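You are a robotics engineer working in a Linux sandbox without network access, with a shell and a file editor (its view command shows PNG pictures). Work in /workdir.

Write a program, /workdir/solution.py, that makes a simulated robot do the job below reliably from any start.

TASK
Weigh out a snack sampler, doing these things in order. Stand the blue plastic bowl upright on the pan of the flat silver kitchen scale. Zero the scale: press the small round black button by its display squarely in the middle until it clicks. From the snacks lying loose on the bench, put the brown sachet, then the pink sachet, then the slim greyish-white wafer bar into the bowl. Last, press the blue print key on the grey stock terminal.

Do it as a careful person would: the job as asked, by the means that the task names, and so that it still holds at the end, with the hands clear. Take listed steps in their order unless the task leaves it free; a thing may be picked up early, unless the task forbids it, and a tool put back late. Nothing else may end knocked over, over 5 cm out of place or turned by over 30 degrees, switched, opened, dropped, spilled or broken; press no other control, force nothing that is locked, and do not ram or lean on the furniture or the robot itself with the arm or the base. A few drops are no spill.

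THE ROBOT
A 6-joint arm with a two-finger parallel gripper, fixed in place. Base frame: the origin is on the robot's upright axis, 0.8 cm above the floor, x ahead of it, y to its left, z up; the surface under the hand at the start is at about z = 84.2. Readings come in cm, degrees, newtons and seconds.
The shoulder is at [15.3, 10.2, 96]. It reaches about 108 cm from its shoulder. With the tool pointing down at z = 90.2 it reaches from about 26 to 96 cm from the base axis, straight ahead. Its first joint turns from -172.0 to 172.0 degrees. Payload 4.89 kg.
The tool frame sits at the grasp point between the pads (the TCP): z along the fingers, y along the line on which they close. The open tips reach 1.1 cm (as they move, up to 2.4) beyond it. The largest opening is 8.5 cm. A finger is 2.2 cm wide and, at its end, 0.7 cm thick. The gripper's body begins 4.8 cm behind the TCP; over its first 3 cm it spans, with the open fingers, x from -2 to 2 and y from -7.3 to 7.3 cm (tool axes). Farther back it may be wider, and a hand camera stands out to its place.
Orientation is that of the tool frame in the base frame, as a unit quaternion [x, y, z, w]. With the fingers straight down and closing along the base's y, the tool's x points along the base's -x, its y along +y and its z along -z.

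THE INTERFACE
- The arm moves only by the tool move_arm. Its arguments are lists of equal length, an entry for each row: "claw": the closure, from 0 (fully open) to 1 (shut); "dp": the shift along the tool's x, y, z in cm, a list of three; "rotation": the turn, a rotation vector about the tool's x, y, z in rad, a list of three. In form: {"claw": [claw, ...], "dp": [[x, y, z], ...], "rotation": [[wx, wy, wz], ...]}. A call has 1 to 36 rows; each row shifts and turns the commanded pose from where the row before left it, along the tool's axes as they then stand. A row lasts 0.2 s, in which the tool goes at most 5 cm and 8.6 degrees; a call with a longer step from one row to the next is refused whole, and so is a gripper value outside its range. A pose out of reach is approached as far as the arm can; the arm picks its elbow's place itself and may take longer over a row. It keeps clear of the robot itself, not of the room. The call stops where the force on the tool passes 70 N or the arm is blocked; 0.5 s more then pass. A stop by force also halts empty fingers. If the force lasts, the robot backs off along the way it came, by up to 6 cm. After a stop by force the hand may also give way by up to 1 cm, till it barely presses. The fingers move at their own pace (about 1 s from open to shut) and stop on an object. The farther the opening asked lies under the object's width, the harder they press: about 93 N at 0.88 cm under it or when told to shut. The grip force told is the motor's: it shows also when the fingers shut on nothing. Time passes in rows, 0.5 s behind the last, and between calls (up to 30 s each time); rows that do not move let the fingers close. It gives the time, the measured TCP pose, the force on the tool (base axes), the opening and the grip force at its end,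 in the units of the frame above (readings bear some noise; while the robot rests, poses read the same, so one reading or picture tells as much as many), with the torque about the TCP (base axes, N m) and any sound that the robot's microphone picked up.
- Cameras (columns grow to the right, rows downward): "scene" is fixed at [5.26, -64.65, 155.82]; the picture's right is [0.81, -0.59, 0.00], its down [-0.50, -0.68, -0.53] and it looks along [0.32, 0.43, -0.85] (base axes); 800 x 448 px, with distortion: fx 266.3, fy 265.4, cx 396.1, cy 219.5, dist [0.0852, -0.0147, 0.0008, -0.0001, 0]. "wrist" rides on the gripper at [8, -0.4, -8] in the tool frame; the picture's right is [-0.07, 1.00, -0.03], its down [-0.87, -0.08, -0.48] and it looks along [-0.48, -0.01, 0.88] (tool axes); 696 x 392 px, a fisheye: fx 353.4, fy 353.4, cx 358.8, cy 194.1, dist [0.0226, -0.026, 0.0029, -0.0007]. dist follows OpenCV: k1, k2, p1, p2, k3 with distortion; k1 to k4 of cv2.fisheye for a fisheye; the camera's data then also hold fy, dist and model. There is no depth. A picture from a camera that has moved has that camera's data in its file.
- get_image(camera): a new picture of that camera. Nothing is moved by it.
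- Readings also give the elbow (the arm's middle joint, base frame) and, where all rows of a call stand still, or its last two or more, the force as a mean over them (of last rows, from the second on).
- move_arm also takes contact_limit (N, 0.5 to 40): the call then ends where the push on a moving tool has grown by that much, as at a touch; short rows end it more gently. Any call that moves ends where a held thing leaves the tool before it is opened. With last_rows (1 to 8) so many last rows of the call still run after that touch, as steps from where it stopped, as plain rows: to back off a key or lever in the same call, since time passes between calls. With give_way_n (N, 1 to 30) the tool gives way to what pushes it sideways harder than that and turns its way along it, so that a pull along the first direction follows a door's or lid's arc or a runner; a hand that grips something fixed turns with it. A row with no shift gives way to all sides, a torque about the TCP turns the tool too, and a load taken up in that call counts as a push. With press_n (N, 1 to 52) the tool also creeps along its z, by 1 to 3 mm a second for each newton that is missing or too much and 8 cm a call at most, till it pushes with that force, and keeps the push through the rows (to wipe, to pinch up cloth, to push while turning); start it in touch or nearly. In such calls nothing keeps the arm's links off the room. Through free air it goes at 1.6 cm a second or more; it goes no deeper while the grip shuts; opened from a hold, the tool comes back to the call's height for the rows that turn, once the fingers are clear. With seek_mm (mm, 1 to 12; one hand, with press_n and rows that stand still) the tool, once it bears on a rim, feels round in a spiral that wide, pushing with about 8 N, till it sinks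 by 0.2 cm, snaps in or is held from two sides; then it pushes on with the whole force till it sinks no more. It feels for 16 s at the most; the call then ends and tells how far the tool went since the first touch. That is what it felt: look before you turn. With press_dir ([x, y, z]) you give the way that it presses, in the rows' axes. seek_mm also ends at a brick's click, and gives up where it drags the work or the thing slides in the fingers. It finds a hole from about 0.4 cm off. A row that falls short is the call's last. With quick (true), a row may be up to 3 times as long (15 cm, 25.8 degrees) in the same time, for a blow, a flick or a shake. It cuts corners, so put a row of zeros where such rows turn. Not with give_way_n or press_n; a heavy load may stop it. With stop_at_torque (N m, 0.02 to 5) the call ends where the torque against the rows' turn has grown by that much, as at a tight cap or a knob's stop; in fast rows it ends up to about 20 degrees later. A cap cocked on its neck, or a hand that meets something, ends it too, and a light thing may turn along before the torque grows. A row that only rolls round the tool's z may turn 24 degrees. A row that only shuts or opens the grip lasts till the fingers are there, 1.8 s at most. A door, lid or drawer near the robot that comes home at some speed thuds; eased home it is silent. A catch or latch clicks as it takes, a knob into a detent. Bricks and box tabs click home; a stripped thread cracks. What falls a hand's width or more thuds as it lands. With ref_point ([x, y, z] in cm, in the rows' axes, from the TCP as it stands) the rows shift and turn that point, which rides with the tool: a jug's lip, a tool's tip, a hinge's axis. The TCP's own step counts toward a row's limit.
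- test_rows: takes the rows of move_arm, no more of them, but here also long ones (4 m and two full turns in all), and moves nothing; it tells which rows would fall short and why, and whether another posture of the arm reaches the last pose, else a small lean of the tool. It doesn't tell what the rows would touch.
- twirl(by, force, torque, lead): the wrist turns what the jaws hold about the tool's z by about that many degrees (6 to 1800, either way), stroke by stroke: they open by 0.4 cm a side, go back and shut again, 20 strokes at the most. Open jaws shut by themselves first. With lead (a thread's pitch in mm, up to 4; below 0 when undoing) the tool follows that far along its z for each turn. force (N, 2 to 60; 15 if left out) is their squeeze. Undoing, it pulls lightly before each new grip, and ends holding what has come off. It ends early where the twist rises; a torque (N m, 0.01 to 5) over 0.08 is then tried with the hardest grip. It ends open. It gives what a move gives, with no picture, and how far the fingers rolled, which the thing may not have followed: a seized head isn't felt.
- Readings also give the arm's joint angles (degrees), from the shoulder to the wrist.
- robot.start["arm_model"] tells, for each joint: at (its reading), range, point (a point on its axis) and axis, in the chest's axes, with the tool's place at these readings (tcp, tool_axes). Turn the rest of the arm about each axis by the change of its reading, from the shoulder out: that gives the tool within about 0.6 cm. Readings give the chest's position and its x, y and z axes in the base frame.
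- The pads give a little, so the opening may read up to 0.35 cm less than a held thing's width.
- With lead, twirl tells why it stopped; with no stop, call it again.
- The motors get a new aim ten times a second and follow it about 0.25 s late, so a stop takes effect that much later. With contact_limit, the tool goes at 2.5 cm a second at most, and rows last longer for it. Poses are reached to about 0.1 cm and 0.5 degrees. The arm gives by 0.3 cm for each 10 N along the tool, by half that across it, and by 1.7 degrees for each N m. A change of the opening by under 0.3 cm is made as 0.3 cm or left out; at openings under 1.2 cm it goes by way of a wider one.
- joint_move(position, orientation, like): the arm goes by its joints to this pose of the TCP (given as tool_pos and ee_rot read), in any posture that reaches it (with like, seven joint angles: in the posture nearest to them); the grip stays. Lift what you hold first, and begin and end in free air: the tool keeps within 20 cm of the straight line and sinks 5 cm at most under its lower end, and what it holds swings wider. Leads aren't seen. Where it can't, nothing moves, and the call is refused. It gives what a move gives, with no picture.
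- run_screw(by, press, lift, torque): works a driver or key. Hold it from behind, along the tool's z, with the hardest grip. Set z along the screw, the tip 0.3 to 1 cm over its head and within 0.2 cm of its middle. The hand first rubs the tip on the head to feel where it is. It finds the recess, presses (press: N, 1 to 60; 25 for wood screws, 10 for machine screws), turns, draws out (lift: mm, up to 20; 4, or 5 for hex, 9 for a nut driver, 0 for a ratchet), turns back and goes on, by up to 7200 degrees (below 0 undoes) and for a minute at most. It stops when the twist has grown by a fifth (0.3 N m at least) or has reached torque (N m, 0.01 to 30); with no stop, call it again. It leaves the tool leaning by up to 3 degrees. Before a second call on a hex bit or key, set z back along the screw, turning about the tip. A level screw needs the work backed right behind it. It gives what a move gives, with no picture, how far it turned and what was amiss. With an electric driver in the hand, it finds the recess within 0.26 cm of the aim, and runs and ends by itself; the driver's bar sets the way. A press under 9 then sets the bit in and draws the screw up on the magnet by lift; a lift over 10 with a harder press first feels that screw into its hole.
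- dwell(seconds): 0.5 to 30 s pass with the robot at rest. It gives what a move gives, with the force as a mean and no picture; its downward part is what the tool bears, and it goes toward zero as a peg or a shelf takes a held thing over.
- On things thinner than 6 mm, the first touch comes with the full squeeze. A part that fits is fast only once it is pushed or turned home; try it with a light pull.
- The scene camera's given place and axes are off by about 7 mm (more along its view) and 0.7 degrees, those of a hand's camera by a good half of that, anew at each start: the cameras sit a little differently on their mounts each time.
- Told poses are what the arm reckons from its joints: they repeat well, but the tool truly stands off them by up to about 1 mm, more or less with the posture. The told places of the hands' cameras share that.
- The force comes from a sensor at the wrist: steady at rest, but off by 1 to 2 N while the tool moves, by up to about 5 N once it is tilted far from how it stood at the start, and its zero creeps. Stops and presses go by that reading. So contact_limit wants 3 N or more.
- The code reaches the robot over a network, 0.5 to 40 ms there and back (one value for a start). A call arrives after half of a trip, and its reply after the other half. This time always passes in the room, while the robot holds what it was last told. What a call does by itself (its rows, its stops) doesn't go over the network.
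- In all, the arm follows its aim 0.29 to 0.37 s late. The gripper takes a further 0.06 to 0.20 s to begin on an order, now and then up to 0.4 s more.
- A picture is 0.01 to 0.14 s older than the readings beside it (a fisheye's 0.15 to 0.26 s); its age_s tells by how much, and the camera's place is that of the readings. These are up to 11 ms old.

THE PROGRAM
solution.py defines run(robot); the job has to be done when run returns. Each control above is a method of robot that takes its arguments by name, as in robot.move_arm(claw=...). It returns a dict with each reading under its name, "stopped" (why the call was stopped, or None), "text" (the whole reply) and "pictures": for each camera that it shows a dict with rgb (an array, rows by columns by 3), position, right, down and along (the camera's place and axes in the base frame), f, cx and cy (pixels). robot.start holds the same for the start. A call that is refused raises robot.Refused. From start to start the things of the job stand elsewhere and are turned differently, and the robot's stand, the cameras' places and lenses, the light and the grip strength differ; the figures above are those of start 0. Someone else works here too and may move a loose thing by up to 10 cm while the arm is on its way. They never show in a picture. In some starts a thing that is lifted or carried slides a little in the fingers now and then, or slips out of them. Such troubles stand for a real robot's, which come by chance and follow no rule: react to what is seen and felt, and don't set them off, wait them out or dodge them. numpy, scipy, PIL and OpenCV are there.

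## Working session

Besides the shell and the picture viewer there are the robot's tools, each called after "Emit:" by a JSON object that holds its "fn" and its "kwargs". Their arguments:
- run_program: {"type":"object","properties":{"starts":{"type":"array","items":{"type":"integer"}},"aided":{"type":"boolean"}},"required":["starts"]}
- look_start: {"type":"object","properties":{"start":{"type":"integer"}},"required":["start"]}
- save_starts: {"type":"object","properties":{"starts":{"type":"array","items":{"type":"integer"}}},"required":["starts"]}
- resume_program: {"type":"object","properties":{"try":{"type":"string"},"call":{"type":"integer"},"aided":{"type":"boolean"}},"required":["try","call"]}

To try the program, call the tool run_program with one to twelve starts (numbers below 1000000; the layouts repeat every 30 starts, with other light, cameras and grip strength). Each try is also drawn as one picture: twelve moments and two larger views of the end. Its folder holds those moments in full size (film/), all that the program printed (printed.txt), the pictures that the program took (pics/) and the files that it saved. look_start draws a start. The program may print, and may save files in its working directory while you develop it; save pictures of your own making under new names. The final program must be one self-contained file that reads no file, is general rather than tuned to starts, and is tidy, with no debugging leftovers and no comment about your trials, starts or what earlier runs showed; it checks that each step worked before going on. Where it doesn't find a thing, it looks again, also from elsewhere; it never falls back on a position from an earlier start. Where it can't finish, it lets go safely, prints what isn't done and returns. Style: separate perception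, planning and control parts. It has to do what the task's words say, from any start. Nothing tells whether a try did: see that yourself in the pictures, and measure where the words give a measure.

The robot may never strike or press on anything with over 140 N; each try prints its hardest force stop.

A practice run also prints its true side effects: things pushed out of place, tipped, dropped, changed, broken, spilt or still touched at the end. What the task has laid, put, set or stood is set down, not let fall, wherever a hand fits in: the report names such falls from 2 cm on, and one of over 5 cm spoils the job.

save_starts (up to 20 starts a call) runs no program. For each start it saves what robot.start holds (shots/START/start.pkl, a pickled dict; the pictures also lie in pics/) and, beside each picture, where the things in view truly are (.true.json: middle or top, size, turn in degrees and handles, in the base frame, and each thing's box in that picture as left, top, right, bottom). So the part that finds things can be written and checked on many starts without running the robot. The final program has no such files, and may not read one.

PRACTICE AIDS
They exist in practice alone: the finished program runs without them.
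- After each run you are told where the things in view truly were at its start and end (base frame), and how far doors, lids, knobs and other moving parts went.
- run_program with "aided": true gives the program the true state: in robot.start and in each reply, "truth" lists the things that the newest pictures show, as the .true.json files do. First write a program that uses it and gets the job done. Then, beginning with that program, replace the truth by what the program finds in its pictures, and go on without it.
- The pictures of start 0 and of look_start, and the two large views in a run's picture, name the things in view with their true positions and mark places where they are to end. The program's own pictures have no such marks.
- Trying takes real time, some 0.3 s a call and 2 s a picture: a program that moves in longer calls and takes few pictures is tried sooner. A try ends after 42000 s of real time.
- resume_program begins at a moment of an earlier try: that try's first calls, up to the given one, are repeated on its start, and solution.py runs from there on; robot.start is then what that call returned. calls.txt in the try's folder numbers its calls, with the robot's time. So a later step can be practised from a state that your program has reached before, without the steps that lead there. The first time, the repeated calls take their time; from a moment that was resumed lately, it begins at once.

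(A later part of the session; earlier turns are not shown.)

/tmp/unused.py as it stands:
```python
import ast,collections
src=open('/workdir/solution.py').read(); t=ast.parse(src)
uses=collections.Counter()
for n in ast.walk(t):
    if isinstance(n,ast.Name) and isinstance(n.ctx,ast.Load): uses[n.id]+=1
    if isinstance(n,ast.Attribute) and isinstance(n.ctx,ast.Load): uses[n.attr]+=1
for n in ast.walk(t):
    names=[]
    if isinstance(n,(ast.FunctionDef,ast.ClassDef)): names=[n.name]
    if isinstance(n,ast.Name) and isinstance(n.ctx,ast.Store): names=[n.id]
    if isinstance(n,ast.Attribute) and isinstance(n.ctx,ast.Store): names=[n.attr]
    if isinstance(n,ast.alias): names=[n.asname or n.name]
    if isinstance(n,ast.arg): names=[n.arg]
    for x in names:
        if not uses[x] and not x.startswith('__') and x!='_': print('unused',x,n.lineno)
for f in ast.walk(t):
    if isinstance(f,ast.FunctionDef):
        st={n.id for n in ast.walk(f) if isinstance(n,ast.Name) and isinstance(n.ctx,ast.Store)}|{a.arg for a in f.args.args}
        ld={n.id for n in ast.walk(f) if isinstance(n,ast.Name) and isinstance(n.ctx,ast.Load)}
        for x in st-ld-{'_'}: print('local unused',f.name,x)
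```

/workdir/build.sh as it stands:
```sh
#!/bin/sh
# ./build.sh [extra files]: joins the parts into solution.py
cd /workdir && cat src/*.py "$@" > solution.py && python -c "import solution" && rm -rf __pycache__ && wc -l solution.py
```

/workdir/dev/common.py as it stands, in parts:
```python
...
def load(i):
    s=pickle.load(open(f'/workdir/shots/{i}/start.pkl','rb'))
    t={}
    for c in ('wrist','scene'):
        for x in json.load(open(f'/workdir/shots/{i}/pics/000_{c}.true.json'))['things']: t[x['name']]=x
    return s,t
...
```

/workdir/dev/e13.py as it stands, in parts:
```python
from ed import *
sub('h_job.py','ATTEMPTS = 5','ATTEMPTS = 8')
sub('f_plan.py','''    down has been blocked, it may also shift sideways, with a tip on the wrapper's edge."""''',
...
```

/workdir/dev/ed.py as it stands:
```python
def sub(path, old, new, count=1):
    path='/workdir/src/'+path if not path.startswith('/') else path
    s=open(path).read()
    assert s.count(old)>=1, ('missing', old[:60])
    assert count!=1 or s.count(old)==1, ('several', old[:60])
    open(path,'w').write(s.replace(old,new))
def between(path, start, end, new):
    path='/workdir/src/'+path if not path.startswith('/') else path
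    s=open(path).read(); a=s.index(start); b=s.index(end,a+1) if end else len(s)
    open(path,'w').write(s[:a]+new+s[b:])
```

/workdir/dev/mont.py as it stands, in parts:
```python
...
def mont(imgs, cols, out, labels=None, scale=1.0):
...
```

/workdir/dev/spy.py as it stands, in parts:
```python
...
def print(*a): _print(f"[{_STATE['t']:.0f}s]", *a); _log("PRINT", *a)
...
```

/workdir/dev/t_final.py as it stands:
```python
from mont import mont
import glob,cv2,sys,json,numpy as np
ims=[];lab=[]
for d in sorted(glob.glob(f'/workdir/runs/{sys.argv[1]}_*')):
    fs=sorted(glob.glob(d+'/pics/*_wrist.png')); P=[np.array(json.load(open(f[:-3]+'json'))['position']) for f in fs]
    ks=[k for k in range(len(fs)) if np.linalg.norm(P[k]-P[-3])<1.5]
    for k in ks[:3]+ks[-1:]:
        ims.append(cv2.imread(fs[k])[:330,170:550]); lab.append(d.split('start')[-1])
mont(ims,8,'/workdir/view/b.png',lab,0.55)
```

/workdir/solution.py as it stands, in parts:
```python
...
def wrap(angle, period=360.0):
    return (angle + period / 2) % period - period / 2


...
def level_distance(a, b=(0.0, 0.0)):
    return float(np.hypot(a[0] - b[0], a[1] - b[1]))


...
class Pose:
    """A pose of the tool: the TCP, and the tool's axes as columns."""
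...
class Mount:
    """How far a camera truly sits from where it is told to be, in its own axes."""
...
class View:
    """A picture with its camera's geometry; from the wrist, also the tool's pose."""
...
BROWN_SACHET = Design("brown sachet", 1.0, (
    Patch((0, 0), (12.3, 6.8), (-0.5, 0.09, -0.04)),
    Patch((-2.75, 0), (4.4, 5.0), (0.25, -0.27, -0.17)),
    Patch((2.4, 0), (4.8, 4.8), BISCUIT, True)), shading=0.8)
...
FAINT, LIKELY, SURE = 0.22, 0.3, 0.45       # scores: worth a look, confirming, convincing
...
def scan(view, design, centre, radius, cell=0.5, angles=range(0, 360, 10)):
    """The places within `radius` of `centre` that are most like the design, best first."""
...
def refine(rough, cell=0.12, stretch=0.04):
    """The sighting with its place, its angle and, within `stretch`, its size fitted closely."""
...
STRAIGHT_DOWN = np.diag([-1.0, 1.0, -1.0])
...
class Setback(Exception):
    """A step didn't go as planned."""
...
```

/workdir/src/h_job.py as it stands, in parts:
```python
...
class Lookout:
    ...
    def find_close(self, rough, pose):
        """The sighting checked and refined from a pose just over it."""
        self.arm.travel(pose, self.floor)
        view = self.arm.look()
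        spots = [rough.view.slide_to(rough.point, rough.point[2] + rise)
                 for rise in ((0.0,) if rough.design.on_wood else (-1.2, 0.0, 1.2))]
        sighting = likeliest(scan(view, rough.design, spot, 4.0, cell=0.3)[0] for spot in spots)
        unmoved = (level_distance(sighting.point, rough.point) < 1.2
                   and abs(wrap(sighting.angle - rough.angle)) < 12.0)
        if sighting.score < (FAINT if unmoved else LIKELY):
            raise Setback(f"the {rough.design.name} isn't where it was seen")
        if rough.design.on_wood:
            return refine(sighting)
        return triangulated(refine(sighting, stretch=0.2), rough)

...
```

```bash
cd /workdir/dev && md5sum ../solution.py && python t_final.py 036 && ls ../runs/036_start183/pics/*_wrist.png | sed 's/.*\///; s/_wrist.png//' | tr '\n' ' '; echo; sed -n 70,105p ../runs/036_start183/calls.txt | tr '\n' ';'; echo; ls ../runs/036_start177/pics/*_wrist.png | sed 's/.*\///; s/_wrist.png//' | tr '\n' ' '; cat mont.py; grep -h "push_till" ../runs/028_*/log.txt ../runs/027_*/log.txt | cut -c1-170 | head -60
```

```text
092ca9a212046510501906f786fb20f0  ../solution.py
000 003 006 011 016 019 023 027 030 034 037 041 045 049 054 074 077 082 085 099 102 107 112 119 124 128 137 142 146 153 158 161 170 175 179 187 192 195 204 209 213 
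70 84.9 s move_arm;71 85.9 s dwell;72 86.0 s get_image;73 87.9 s move_arm;74 89.0 s move_arm;75 90.7 s move_arm;76 92.7 s move_arm;77 93.6 s move_arm;78 94.7 s move_arm;79 96.5 s move_arm;80 96.6 s test_rows;81 99.0 s move_arm;82 100.1 s dwell;83 100.1 s get_image;84 102.0 s move_arm;85 103.0 s dwell;86 103.0 s get_image;87 104.3 s test_rows;88 106.8 s move_arm;89 107.8 s dwell;90 107.8 s get_image;91 108.1 s test_rows;92 111.3 s move_arm;93 112.4 s dwell;94 112.4 s get_image;95 112.8 s test_rows;96 113.9 s move_arm;97 118.6 s move_arm;98 122.2 s move_arm;99 123.2 s dwell;100 123.2 s get_image;101 124.8 s move_arm;102 126.0 s move_arm;103 127.1 s dwell;104 127.1 s get_image;105 131.9 s move_arm;
000 003 006 011 016 019 023 027 030 034 037 041 045 049 054 074 077 082 085 099 102 107 112 120 124 128 142 146 150 154 159 163 170 175 178 187 192 196 203 207 211 220 224 228 236 240 244 252 257 261 import sys, cv2, numpy as np
def mont(imgs, cols, out, labels=None, scale=1.0):
    ims=[]
    for i,im in enumerate(imgs):
        if isinstance(im,str): im=cv2.imread(im)
        if scale!=1: im=cv2.resize(im,None,fx=scale,fy=scale,interpolation=cv2.INTER_AREA if scale<1 else cv2.INTER_CUBIC)
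        im=im.copy()
        if labels: cv2.putText(im,str(labels[i]),(4,18),cv2.FONT_HERSHEY_SIMPLEX,0.55,(0,255,255),2)
        ims.append(im)
    h=max(i.shape[0] for i in ims); w=max(i.shape[1] for i in ims)
    rows=(len(ims)+cols-1)//cols
    M=np.zeros((rows*h,cols*w,3),np.uint8)
    for i,im in enumerate(ims):
        M[(i//cols)*h:(i//cols)*h+im.shape[0],(i%cols)*w:(i%cols)*w+im.shape[1]]=im
    cv2.imwrite(out,M)
  90.0 #18  push_till_click<press<zero_scale [ 22.35 -38.52  88.31] F [0.1, 0.9, 3.1] w 0.0 36.6 5  click
 247.3 #40  push_till_click<press<press_print [ 69.77 -54.03  90.92] F [0.5, 0.6, 2.9] w 0.0 36.7 5  click
  99.9 #21  push_till_click<press<zero_scale [ 27.01 -36.27  89.03] F [0.2, 1.3, 4.0] w 0.0 23.6 5  click
 263.3 #43  push_till_click<press<press_print [ 75.63 -51.    91.61] F [-1.5, 1.1, 4.8] w 0.0 24.3 5  click
  87.0 #18  push_till_click<press<zero_scale [ 34.31 -35.28  89.59] F [-1.2, 0.4, 4.4] w 0.0 73.0 5  click
 249.8 #40  push_till_click<press<press_print [ 83.67 -43.    92.21] F [-0.4, -0.4, 4.6] w 0.0 72.7 5  click
  90.3 #18  push_till_click<press<zero_scale [ 33.18 -33.28  89.59] F [0.2, -0.1, 2.8] w 0.0 76.2 5  click
 270.5 #40  push_till_click<press<press_print [ 82.04 -40.61  92.16] F [0.6, 0.1, 1.1] w 0.0 76.5 5  click
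  88.7 #18  push_till_click<press<zero_scale [ 30.34 -40.93  89.21] F [-0.3, 0.4, 4.3] w 0.0 31.8 5  click
 275.3 #48  push_till_click<press<press_print [ 80.2  -47.07  91.9 ] F [-0.1, 0.1, 3.3] w 0.0 31.7 5  click
  88.4 #18  push_till_click<press<zero_scale [ 29.12 -33.38  89.98] F [0.5, 0.5, 2.7] w 0.0 52.1 5  click
 246.1 #40  push_till_click<press<press_print [ 78.83 -42.49  92.68] F [-0.6, 0.6, 3.4] w 0.0 51.5 5  click
  88.8 #18  push_till_click<press<zero_scale [ 24.6  -35.12  88.25] F [0.4, 0.7, 3.2] w 0.0 60.7 5  click
 274.8 #40  push_till_click<press<press_print [ 73.03 -44.08  90.82] F [0.1, -0.1, 2.4] w 0.0 60.8 5  click
  89.3 #18  push_till_click<press<zero_scale [ 21.41 -38.95  90.04] F [-0.1, 0.6, 3.2] w 0.0 34.2 5  click
 256.0 #40  push_till_click<press<press_print [ 68.64 -53.48  92.79] F [0.0, 0.0, 1.8] w 0.0 34.2 5  
 257.7 #40  push_till_click<press<press_print [ 68.63 -53.47  92.57] F [-1.1, 1.3, 9.9] w 0.0 33.9 10  click
 109.7 #22  push_till_click<press<zero_scale [ 31.2  -33.9   88.45] F [0.5, 0.4, 3.7] w 0.0 60.6 5  click
 272.8 #44  push_till_click<press<press_print [ 79.44 -41.88  91.06] F [0.2, 0.4, 2.6] w 0.0 60.6 5  click
  90.2 #18  push_till_click<press<zero_scale [ 28.9  -38.16  88.48] F [1.0, 0.5, 3.4] w 0.0 53.8 5  click
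 245.4 #40  push_till_click<press<press_print [ 77.79 -44.46  91.  ] F [0.3, 0.3, 4.7] w 0.0 53.8 5  click
  87.0 #18  push_till_click<press<zero_scale [ 31.23 -33.12  88.67] F [0.1, 0.3, 3.1] w 0.0 12.0 5  click
 238.6 #40  push_till_click<press<press_print [ 80.19 -43.54  91.37] F [-0.1, 0.2, 3.6] w 0.0 12.0 5  
 240.2 #40  push_till_click<press<press_print [ 80.18 -43.53  91.24] F [-1.0, 0.6, 9.7] w 0.0 12.0 10  click
  87.1 #18  push_till_click<press<zero_scale [ 24.62 -34.01  89.84] F [-0.3, 0.6, 3.8] w 0.0 84.4 5  click
 265.6 #40  push_till_click<press<press_print [ 71.82 -48.79  92.4 ] F [-0.4, 0.3, 4.1] w 0.0 84.8 5  click
  89.0 #18  push_till_click<press<zero_scale [ 26.93 -37.97  89.11] F [-0.5, 0.0, 4.6] w 0.0 28.8 5  click
 260.1 #42  push_till_click<press<press_print [ 75.46 -49.62  91.75] F [-0.1, 0.6, 3.0] w 0.0 28.9 5  click
  97.9 #21  push_till_click<press<zero_scale [ 19.66 -39.44  89.47] F [-0.1, 1.1, 6.5] w 0.0 30.1 5  
  99.5 #21  push_till_click<press<zero_scale [ 19.67 -39.48  89.39] F [-0.2, 1.5, 10.3] w 0.0 30.0 10  click
 249.2 #43  push_till_click<press<press_print [ 67.32 -54.89  91.93] F [-0.9, 1.3, 5.7] w 0.0 29.8 5  click
  90.7 #18  push_till_click<press<zero_scale [ 27.83 -42.    90.07] F [-0.5, 1.2, 4.9] w 0.0 29.4 5  
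  92.4 #18  push_till_click<press<zero_scale [ 27.81 -41.99  89.92] F [-0.9, 2.3, 9.2] w 0.0 28.6 10  click
 253.2 #40  push_till_click<press<press_print [ 77.36 -51.81  92.59] F [-0.1, 0.0, 4.3] w 0.0 28.7 5  click
  89.0 #18  push_till_click<press<zero_scale [ 24.9  -36.72  88.85] F [-0.5, 2.5, 6.9] w 0.0 62.0 5  
  90.7 #18  push_till_click<press<zero_scale [ 24.92 -36.74  88.78] F [-0.4, 3.4, 9.2] w 0.0 63.0 10  click
 269.1 #40  push_till_click<press<press_print [ 74.13 -47.17  91.34] F [0.2, -0.1, 3.2] w 0.0 63.2 5  click
  87.5 #18  push_till_click<press<zero_scale [ 25.62 -31.86  88.57] F [-0.2, 1.2, 3.8] w 0.0 47.3 5  click
 247.0 #40  push_till_click<press<press_print [ 74.39 -43.8   91.17] F [0.2, 0.3, 3.1] w 0.0 48.4 5  click
  99.2 #21  push_till_click<press<zero_scale [ 34.41 -35.25  89.63] F [-0.2, 0.1, 2.1] w 0.0 72.7 5  click
 261.7 #43  push_till_click<press<press_print [ 83.6  -42.96  92.21] F [-0.8, -0.5, 5.1] w 0.0 72.7 5  click
  88.6 #18  push_till_click<press<zero_scale [ 29.5  -30.89  89.81] F [0.1, -0.2, 1.7] w 0.0 21.9 5  
  90.3 #18  push_till_click<press<zero_scale [ 29.51 -30.9   89.6 ] F [-0.1, 1.0, 9.4] w 0.0 22.1 10  click
 253.5 #40  push_till_click<press<press_print [ 79.18 -37.44  92.43] F [0.1, 1.0, 5.5] w 0.0 21.6 5  
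 255.2 #40  push_till_click<press<press_print [ 79.15 -37.46  92.27] F [-0.7, 1.7, 8.4] w 0.0 21.9 10  click
  88.9 #18  push_till_click<press<zero_scale [ 26.09 -35.91  89.26] F [-0.1, 1.3, 4.0] w 0.0 69.9 5  click
 261.6 #42  push_till_click<press<press_print [ 75.67 -43.42  91.83] F [-0.4, 0.8, 4.9] w 0.0 69.7 5  click
  87.5 #18  push_till_click<press<zero_scale [ 24.57 -40.46  89.9 ] F [0.0, 1.0, 3.4] w 0.0 73.6 5  click
 255.5 #40  push_till_click<press<press_print [ 70.73 -58.15  92.53] F [0.1, 0.3, 2.6] w 0.0 73.3 5  click
 190.0 #40  push_till_click<press<zero_scale [ 31.21 -33.79  88.53] F [0.5, -0.4, 2.0] w 0.0 60.2 5  click
 373.7 #62  push_till_click<press<press_print [ 79.4  -41.81  91.07] F [-0.4, 0.6, 2.2] w 0.0 61.1 5  click
  87.5 #18  push_till_click<press<zero_scale [ 23.4  -42.3   89.74] F [-0.1, 1.7, 4.9] w 0.0 12.1 5  click
 238.9 #40  push_till_click<press<press_print [ 71.17 -56.92  92.44] F [0.1, 0.7, 2.9] w 0.0 12.4 5  click
  86.9 #18  push_till_click<press<zero_scale [42.04 -9.77 90.1 ] F [0.2, 0.5, 1.7] w 0.0 29.9 5  
  88.6 #18  push_till_click<press<zero_scale [42.03 -9.75 89.66] F [-1.7, 2.5, 9.3] w 0.0 29.7 10  click
 257.8 #40  push_till_click<press<press_print [86.7  12.03 92.58] F [0.2, 1.2, 1.5] w 0.0 32.0 5  
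 259.4 #40  push_till_click<press<press_print [86.76 12.02 92.19] F [-1.7, 1.0, 8.7] w 0.0 29.9 10  click
```

View /workdir/view/b.png

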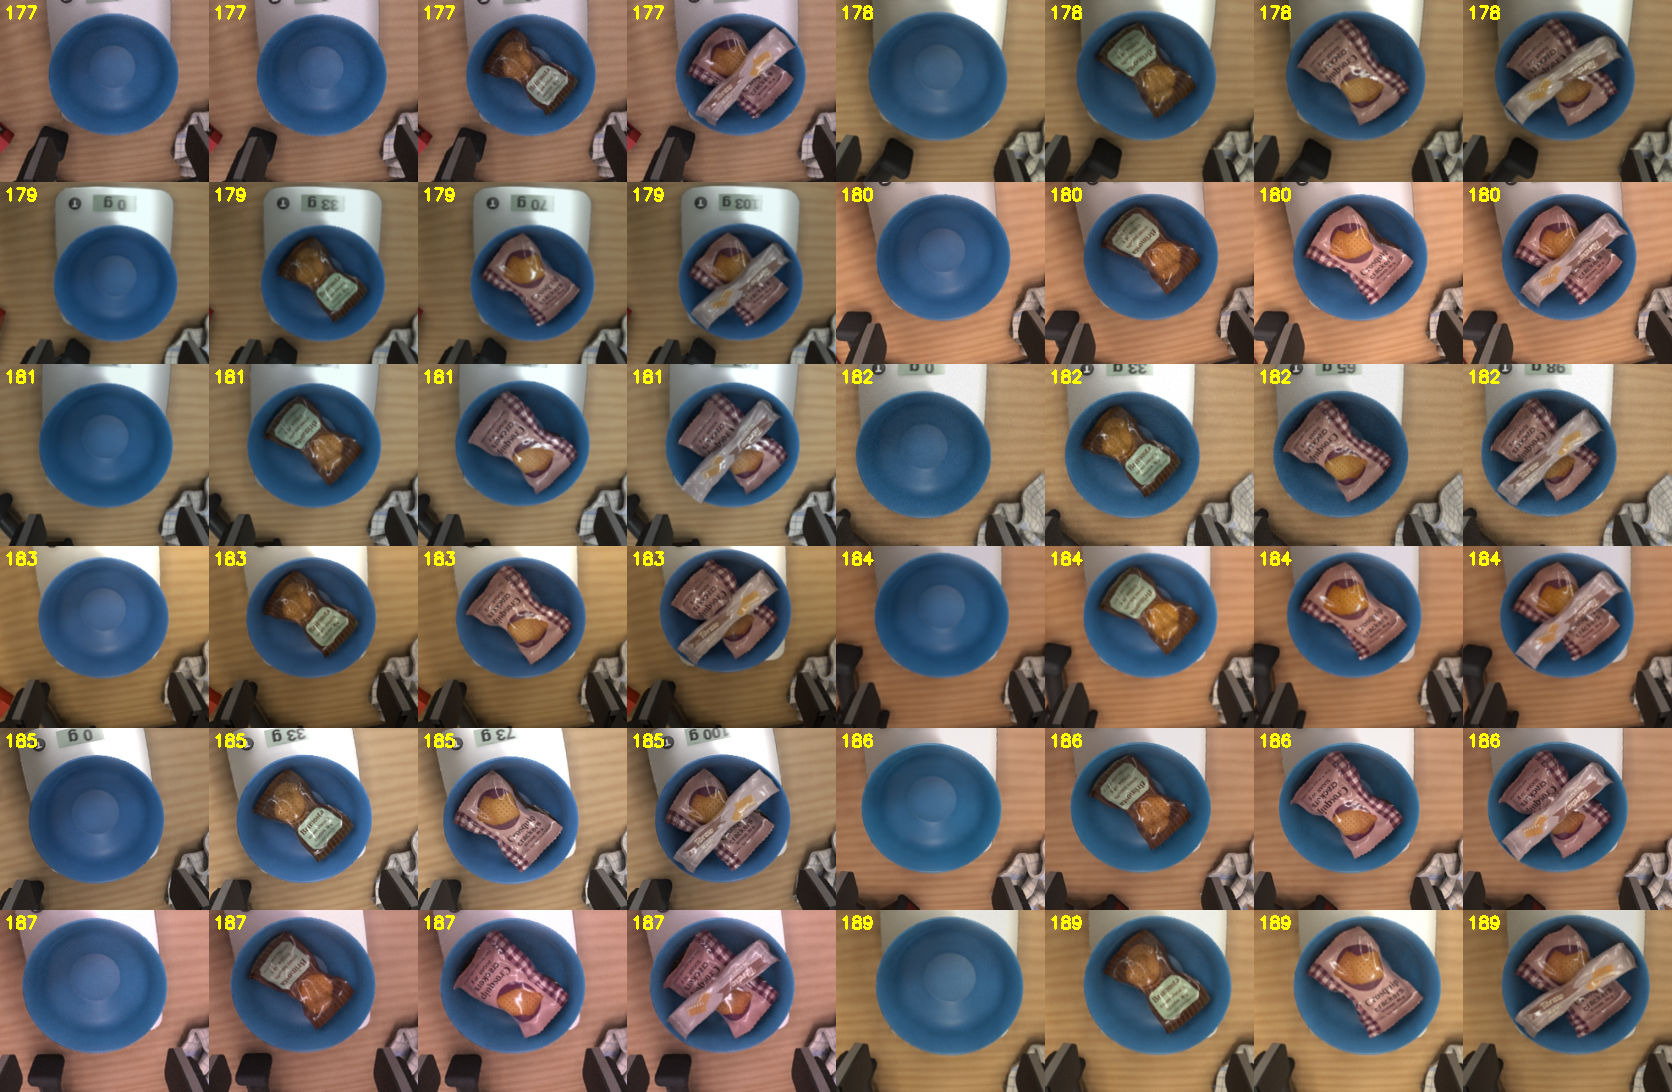

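```bash
cd /workdir/dev && cat > t_tare.py <<'EOF'
from mont import mont
import glob,cv2,sys,json,numpy as np
ims=[];lab=[]
for d in sorted(sum((glob.glob(f'/workdir/runs/{a}_*') for a in sys.argv[1:]),[])):
    fs=sorted(glob.glob(d+'/pics/*_wrist.png')); P=[np.array(json.load(open(f[:-3]+'json'))['position']) for f in fs]
    k=[k for k in range(15,len(fs)) if np.linalg.norm(P[k]-P[-3])<1.5][0]
    for j in (k-3,k-1):
        ims.append(cv2.rotate(cv2.imread(fs[j])[40:200,280:560],cv2.ROTATE_180)); lab.append(d.split('start')[-1])
mont(ims,8,'/workdir/view/b.png',lab,0.7)
EOF
python t_tare.py 035 036; python - <<'EOF'
from mont import mont
ids='112 120 124 128 142 146 150 154 159 163'.split()
mont([f'/workdir/runs/036_start177/pics/{i}_wrist.png' for i in ids],5,'/workdir/view/a.png',ids,0.45)
EOF
```

```text
(no output)
```

View /workdir/view/b.png

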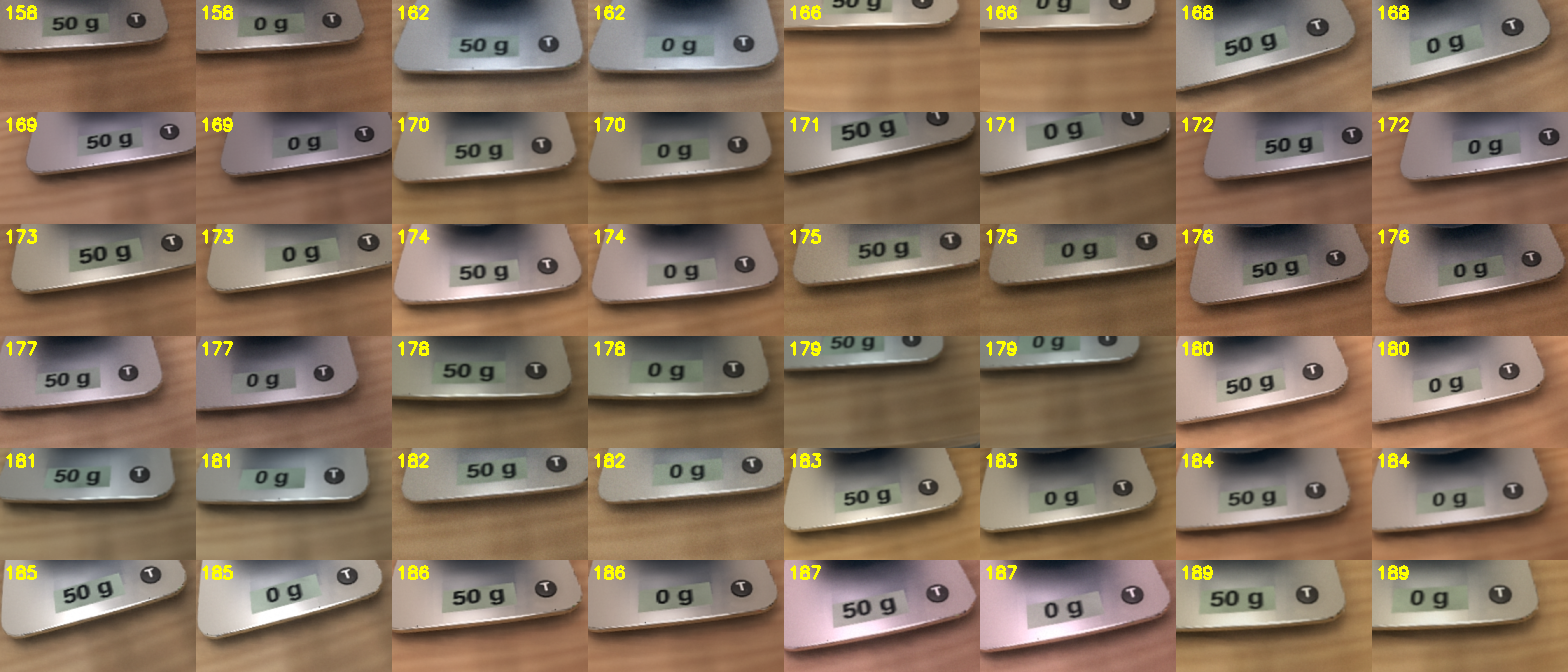

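View /workdir/view/a.png

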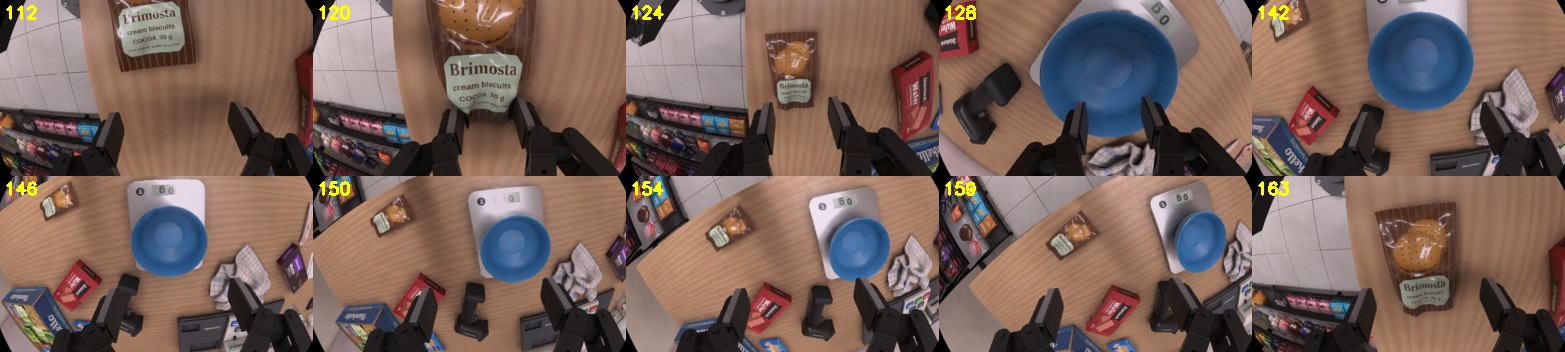

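```bash
cd /workdir/dev && cat ../runs/036_start177/pics/112_wrist.json; cat ../runs/036_start177/pics/000_wrist.json; cd .. && cp solution.py /tmp/solution_036.py && ./build.sh dev/spy.py
```

```text
{"position": [18.86, -44.66, 98.13], "right": [0.7482, -0.6632, -0.0213], "down": [-0.5729, -0.6619, 0.4835], "along": [-0.3348, -0.3496, -0.8751], "f": 354.3, "cx": 353.2, "cy": 198.6, "fy": 354.3, "dist": [-0.0311, -0.0124, 0.0071, -0.0001], "model": "fisheye", "age_s": 0.226}{"position": [38.74, -31.28, 125.88], "right": [0.1071, 0.9941, -0.0202], "down": [0.8703, -0.084, 0.4853], "along": [0.4806, -0.0695, -0.8742], "f": 354.3, "cx": 353.2, "cy": 198.6, "fy": 354.3, "dist": [-0.0311, -0.0124, 0.0071, -0.0001], "model": "fisheye", "age_s": 0.221}1463 solution.py
```

Emit:
{"fn": "run_program", "kwargs": {"starts": [177], "aided": true}}

```text
start 177: the program ran to its end; ended at 244 s after 190 calls; force stops 0; side effects: none; picture: runs/037_start177/film.png
truly, at the start (base frame, cm): plastic bowl middle [56.5, -10.5, 87.3], turned 42.0 degrees; kitchen scale pan top [42.5, -37.1, 86.0], turned -134.0 degrees; kitchen scale tare button middle [31.2, -33.8, 86.1], slid to -0.0 (shut 0.0, open 0.2); cocoa biscuit sachet middle [14.4, -51.4, 85.1], turned -34.0 degrees; sugar cracker sachet middle [79.0, 18.5, 85.1], turned 85.0 degrees; coconut wafer bar middle [71.5, -0.6, 85.1], turned 37.0 degrees; print key middle [79.6, -41.9, 88.5], slid to -0.0 (shut 0.0, open 0.3); kitchen scale middle [41.2, -35.9, 85.1], turned -134.0 degrees; checked cloth middle [68.4, -32.9, 86.3], its own corners [[75.0, -41.2, 84.5], [63.3, -41.7, 84.6], [59.1, -24.0, 84.5], [79.8, -33.6, 88.6]], 36% lying open; scanner trigger middle [49.8, -61.5, 87.5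], slid to -0.0 (shut 0.0, open 0.4); barcode scanner middle [48.8, -59.7, 87.5], turned -172.0 degrees
truly, at the end (base frame, cm): plastic bowl middle [42.4, -36.9, 89.1], turned 44.0 degrees; kitchen scale pan top [42.5, -37.1, 86.0], turned -134.0 degrees; kitchen scale tare button middle [31.2, -33.8, 86.1], slid to -0.0 (shut 0.0, open 0.2); sugar cracker sachet middle [42.3, -37.0, 89.5]; coconut wafer bar middle [42.3, -36.9, 91.1]; print key middle [79.6, -41.9, 88.5], slid to -0.0 (shut 0.0, open 0.3); save key middle [82.7, -38.2, 88.5], slid to -0.0 (shut 0.0, open 0.3); plus key middle [84.1, -42.7, 88.5], slid to -0.0 (shut 0.0, open 0.3); minus key middle [87.4, -38.9, 88.5], slid to -0.0 (shut 0.0, open 0.3); clear key middle [85.8, -34.6, 88.5], slid to -0.0 (shut 0.0, open 0.3); terminal mode slider middle [87.5, -46.6, 89.0], slid to 0.0 (shut 0.0, open 1.6); stock terminal middle [86.8, -45.7, 90.0], turned -131.0 degrees; terminal power switch middle [92.0, -41.3, 89.0], slid to 1.6 (shut 0.0, open 1.6); checked cloth middle [68.4, -32.9, 86.3], its own corners [[75.0, -41.2, 84.5], [63.3, -41.7, 84.6], [59.1, -24.0, 84.5], [79.8, -33.6, 88.6]], 36% lying open; printer lid middle [101.6, -36.9, 93.9], turned to -0.0 degrees (shut 0.0, open 105.0); stock terminal plug middle [99.4, -58.4, 101.2], turned -131.0 degrees
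truly, parts that move: kitchen scale tare button slides from 0 (shut) to 2 (open) mm: -0 at the start, -0 to 2 on the way, -0 at the end; print key slides from 0 (shut) to 3 (open) mm: -0 at the start, -0 to 3 on the way, -0 at the end; scanner trigger slides from 0 (shut) to 4 (open) mm: -0 at the start, -0 to -0 on the way, -0 at the end; top bench drawer slides from 0 (shut) to 495 (open) mm: 0 at the start, 0 to 0 on the way, 0 at the end; save key slides from 0 (shut) to 3 (open) mm: -0 at the start, -0 to -0 on the way, -0 at the end; clear key slides from 0 (shut) to 3 (open) mm: -0 at the start, -0 to -0 on the way, -0 at the end; plus key slides from 0 (shut) to 3 (open) mm: -0 at the start, -0 to -0 on the way, -0 at the end; minus key slides from 0 (shut) to 3 (open) mm: -0 at the start, -0 to -0 on the way, -0 at the end
[244s] All steps are done.
```

```bash
cd /workdir && ./build.sh && grep -n "brown\|PRINT\|take" runs/037_start177/log.txt | cut -c1-190 | head -20
```

```text
1401 solution.py
32: 103.6 #21  scan brown sachet (S3[ 14.53 -51.38  85.15] a50 s0.74 z1.00, S3[ 11.38 -55.93  85.15] a240 s0.34 z1.00)
34: 107.5 #22  scan brown sachet (S3[ 14.51 -51.66  85.15] a50 s0.67 z1.00)
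36: 113.3 #22  feel<take<put_in_bowl [ 14.52 -51.47  85.32] F [0.0, -0.2, 1.3] w 8.51 0.6  stopped in row 19: the force on the tool 
37: 117.3 #22  pinch<take<put_in_bowl [ 14.49 -51.43  86.45] F [0.0, -0.4, 0.4] w 4.19 1.0   
40: 122.0 #24  slide_in_grip brown sachet (-0.000, 0.730)
42: 127.3 #25  slide_in_grip brown sachet (-0.000, 0.444)
54: 156.3 #28  feel<take<put_in_bowl [79.3  18.47 85.31] F [-0.4, -0.8, 0.9] w 8.51 0.1  stopped in row 19: the force on the tool 
55: 160.2 #28  pinch<take<put_in_bowl [79.2  18.44 86.42] F [-0.3, -1.0, -0.3] w 4.55 0.9   
72: 194.8 #34  grip<take<put_in_bowl [71.44 -0.51 90.28] F [-0.5, -0.3, 0.4] w 4.84 0.1   
73: 200.4 #34  feel<take<put_in_bowl [71.42 -0.5  86.34] F [0.7, -0.6, 1.7] w 4.84 0.0  stopped in row 20: the force on the tool 
74: 203.9 #34  pinch<take<put_in_bowl [71.36 -0.51 86.65] F [-0.4, -0.6, 0.7] w 1.4 0.5   
95: 244.2 #40  PRINT All steps are done.
```

```bash
cd /workdir/dev && cat > t_close.py <<'EOF'
import sys,json,glob,re
sys.path.insert(0,'/workdir'); sys.dont_write_bytecode=True
from solution import *
np.set_printoptions(precision=2,suppress=True)
def load(d,i,w=8.5):
    j0=json.load(open(f'{d}/pics/000_wrist.json')); j=json.load(open(f'{d}/pics/{i}_wrist.json'))
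    ax=lambda j:np.array([j[k] for k in('right','down','along')])
    R=ax(j).T@ax(j0)@STRAIGHT_DOWN; p=np.array(j['position'])-R@np.array([8,-.4,-8])
    j['rgb']=cv2.imread(f'{d}/pics/{i}_wrist.png')[...,::-1]
    return View(j,Mount(),Pose(p,R),w)
if __name__=='__main__':
    d='/workdir/runs/036_start177'
    r=refine(scan(load(d,'107'),BROWN_SACHET,np.array([14.4,-51.4,85.15]),14,cell=.35)[0],cell=.25,stretch=.2); print('rough',r.point,r.angle,r.score)
    for rad in (4,8,11):
        print(rad,[(s.point,s.angle,round(s.score,2)) for s in scan(load(d,'112'),BROWN_SACHET,r.point,rad,cell=.3)])
EOF
python t_close.py
python - <<'EOF'
import glob,re,collections,numpy as np
ok=collections.defaultdict(list)
for f in sorted(glob.glob('/workdir/runs/0[23]*/log.txt')):
    L=open(f).read().split('\n')
    for i,l in enumerate(L):
        m=re.search(r'scan (.*?) \(S\d\[(.*?)\] a(\S+) s(\S+) z1.00\)$',l)
        if m and l.count('S')==1 and 'refine' in L[i-1]:
            r=re.search(r'S\d\[(.*?)\] a(\S+) s(\S+)',L[i-1])
            d=np.linalg.norm(np.array(m[2].split(),float)[:2]-np.array(r[1].split(),float)[:2]); da=(float(m[3])-float(r[2])+180)%360-180
            if d>1.2 or abs(da)>12 or float(m[4])<0.42: print(f[14:-8],m[1],'rough',r[3],'close',m[4],'d %.1f da %.0f'%(d,da),'REJ' if 'PRINT' in L[i+1] else '')
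            else: ok[m[1]].append(float(m[4]))
for k,v in ok.items(): print(k,len(v),np.percentile(v,[0,5,50]))
EOF
```

```text
rough [ 14.11 -50.89  85.15] 54.70485485037746 0.7349056005477905
4 [(array([ 15.61, -47.59,  85.15]), 240.0, 0.3)]
8 [(array([ 15.61, -47.59,  85.15]), 240.0, 0.3), (array([  9.91, -44.89,  85.15]), 310.0, 0.07), (array([ 18.61, -51.79,  85.15]), 160.0, 0.05)]
11 [(array([ 15.61, -47.59,  85.15]), 240.0, 0.3), (array([  9.91, -44.89,  85.15]), 310.0, 0.07), (array([ 18.61, -51.79,  85.15]), 160.0, 0.05)]
021_start117 brown sachet rough 0.45 close 0.23 d 0.7 da 4 REJ
026_start124 brown sachet rough 0.77 close 0.06 d 2.8 da -116 REJ
027_start129 wafer bar rough 0.65 close 0.16 d 3.9 da 178 REJ
027_start138 brown sachet rough 0.65 close 0.06 d 2.8 da 5 REJ
031_start161 pink sachet rough 0.61 close 0.22 d 1.2 da 0 REJ
031_start161 pink sachet rough 0.63 close 0.21 d 1.5 da 0 REJ
031_start161 pink sachet rough 0.61 close 0.21 d 1.5 da 0 REJ
031_start161 pink sachet rough 0.61 close 0.21 d 1.5 da 0 REJ
032_start155 pink sachet rough 0.49 close 0.37 d 0.3 da -9 
032_start164 pink sachet rough 0.45 close 0.28 d 0.7 da 3 REJ
032_start164 pink sachet rough 0.47 close 0.25 d 0.6 da 0 REJ
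032_start164 pink sachet rough 0.47 close 0.25 d 0.6 da 0 REJ
032_start164 pink sachet rough 0.48 close 0.25 d 0.6 da -1 REJ
033_start164 pink sachet rough 0.50 close 0.27 d 0.4 da 0 
034_start161 pink sachet rough 0.71 close 0.05 d 2.4 da 79 REJ
brown sachet 78 [0.5  0.54 0.65]
pink sachet 60 [0.51 0.53 0.66]
wafer bar 62 [0.46  0.581 0.71 ]
print key 50 [0.53  0.55  0.665]
```

```bash
cd /workdir/dev && cat > e14.py <<'EOF'
from ed import *
sub('h_job.py','''        """The sighting checked and refined from a pose just over it."""
''','''        """The sighting checked and refined from a pose just over it.

        A faint likeness confirms its place; only a convincing one overrules it."""
''')
between('h_job.py','        unmoved = (level_distance','            raise Setback(f"the {rough','''        unmoved = (min(level_distance(sighting.point, spot) for spot in spots) < 1.6
                   and abs(wrap(sighting.angle - rough.angle)) < 15.0)
        if sighting.score < (FAINT if unmoved else SURE):
''')
EOF
PYTHONPATH=. python e14.py && cd .. && ./build.sh && python /tmp/unused.py; awk 'length>100{print FILENAME": "FNR}' solution.py; grep -n "truth\|open(\|pickle\|_SHOTS\|DROP" solution.py; diff /tmp/solution_036.py solution.py; md5sum solution.py
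```

```text
1403 solution.py
unused run 1397
1083c1083,1085
<         """The sighting checked and refined from a pose just over it."""
---
>         """The sighting checked and refined from a pose just over it.
> 
>         A faint likeness confirms its place; only a convincing one overrules it."""
1089,1091c1091,1093
<         unmoved = (level_distance(sighting.point, rough.point) < 1.2
<                    and abs(wrap(sighting.angle - rough.angle)) < 12.0)
<         if sighting.score < (FAINT if unmoved else LIKELY):
---
>         unmoved = (min(level_distance(sighting.point, spot) for spot in spots) < 1.6
>                    and abs(wrap(sighting.angle - rough.angle)) < 15.0)
>         if sighting.score < (FAINT if unmoved else SURE):
bc7d47028d7e81320c20fa3a94aab650  solution.py
```

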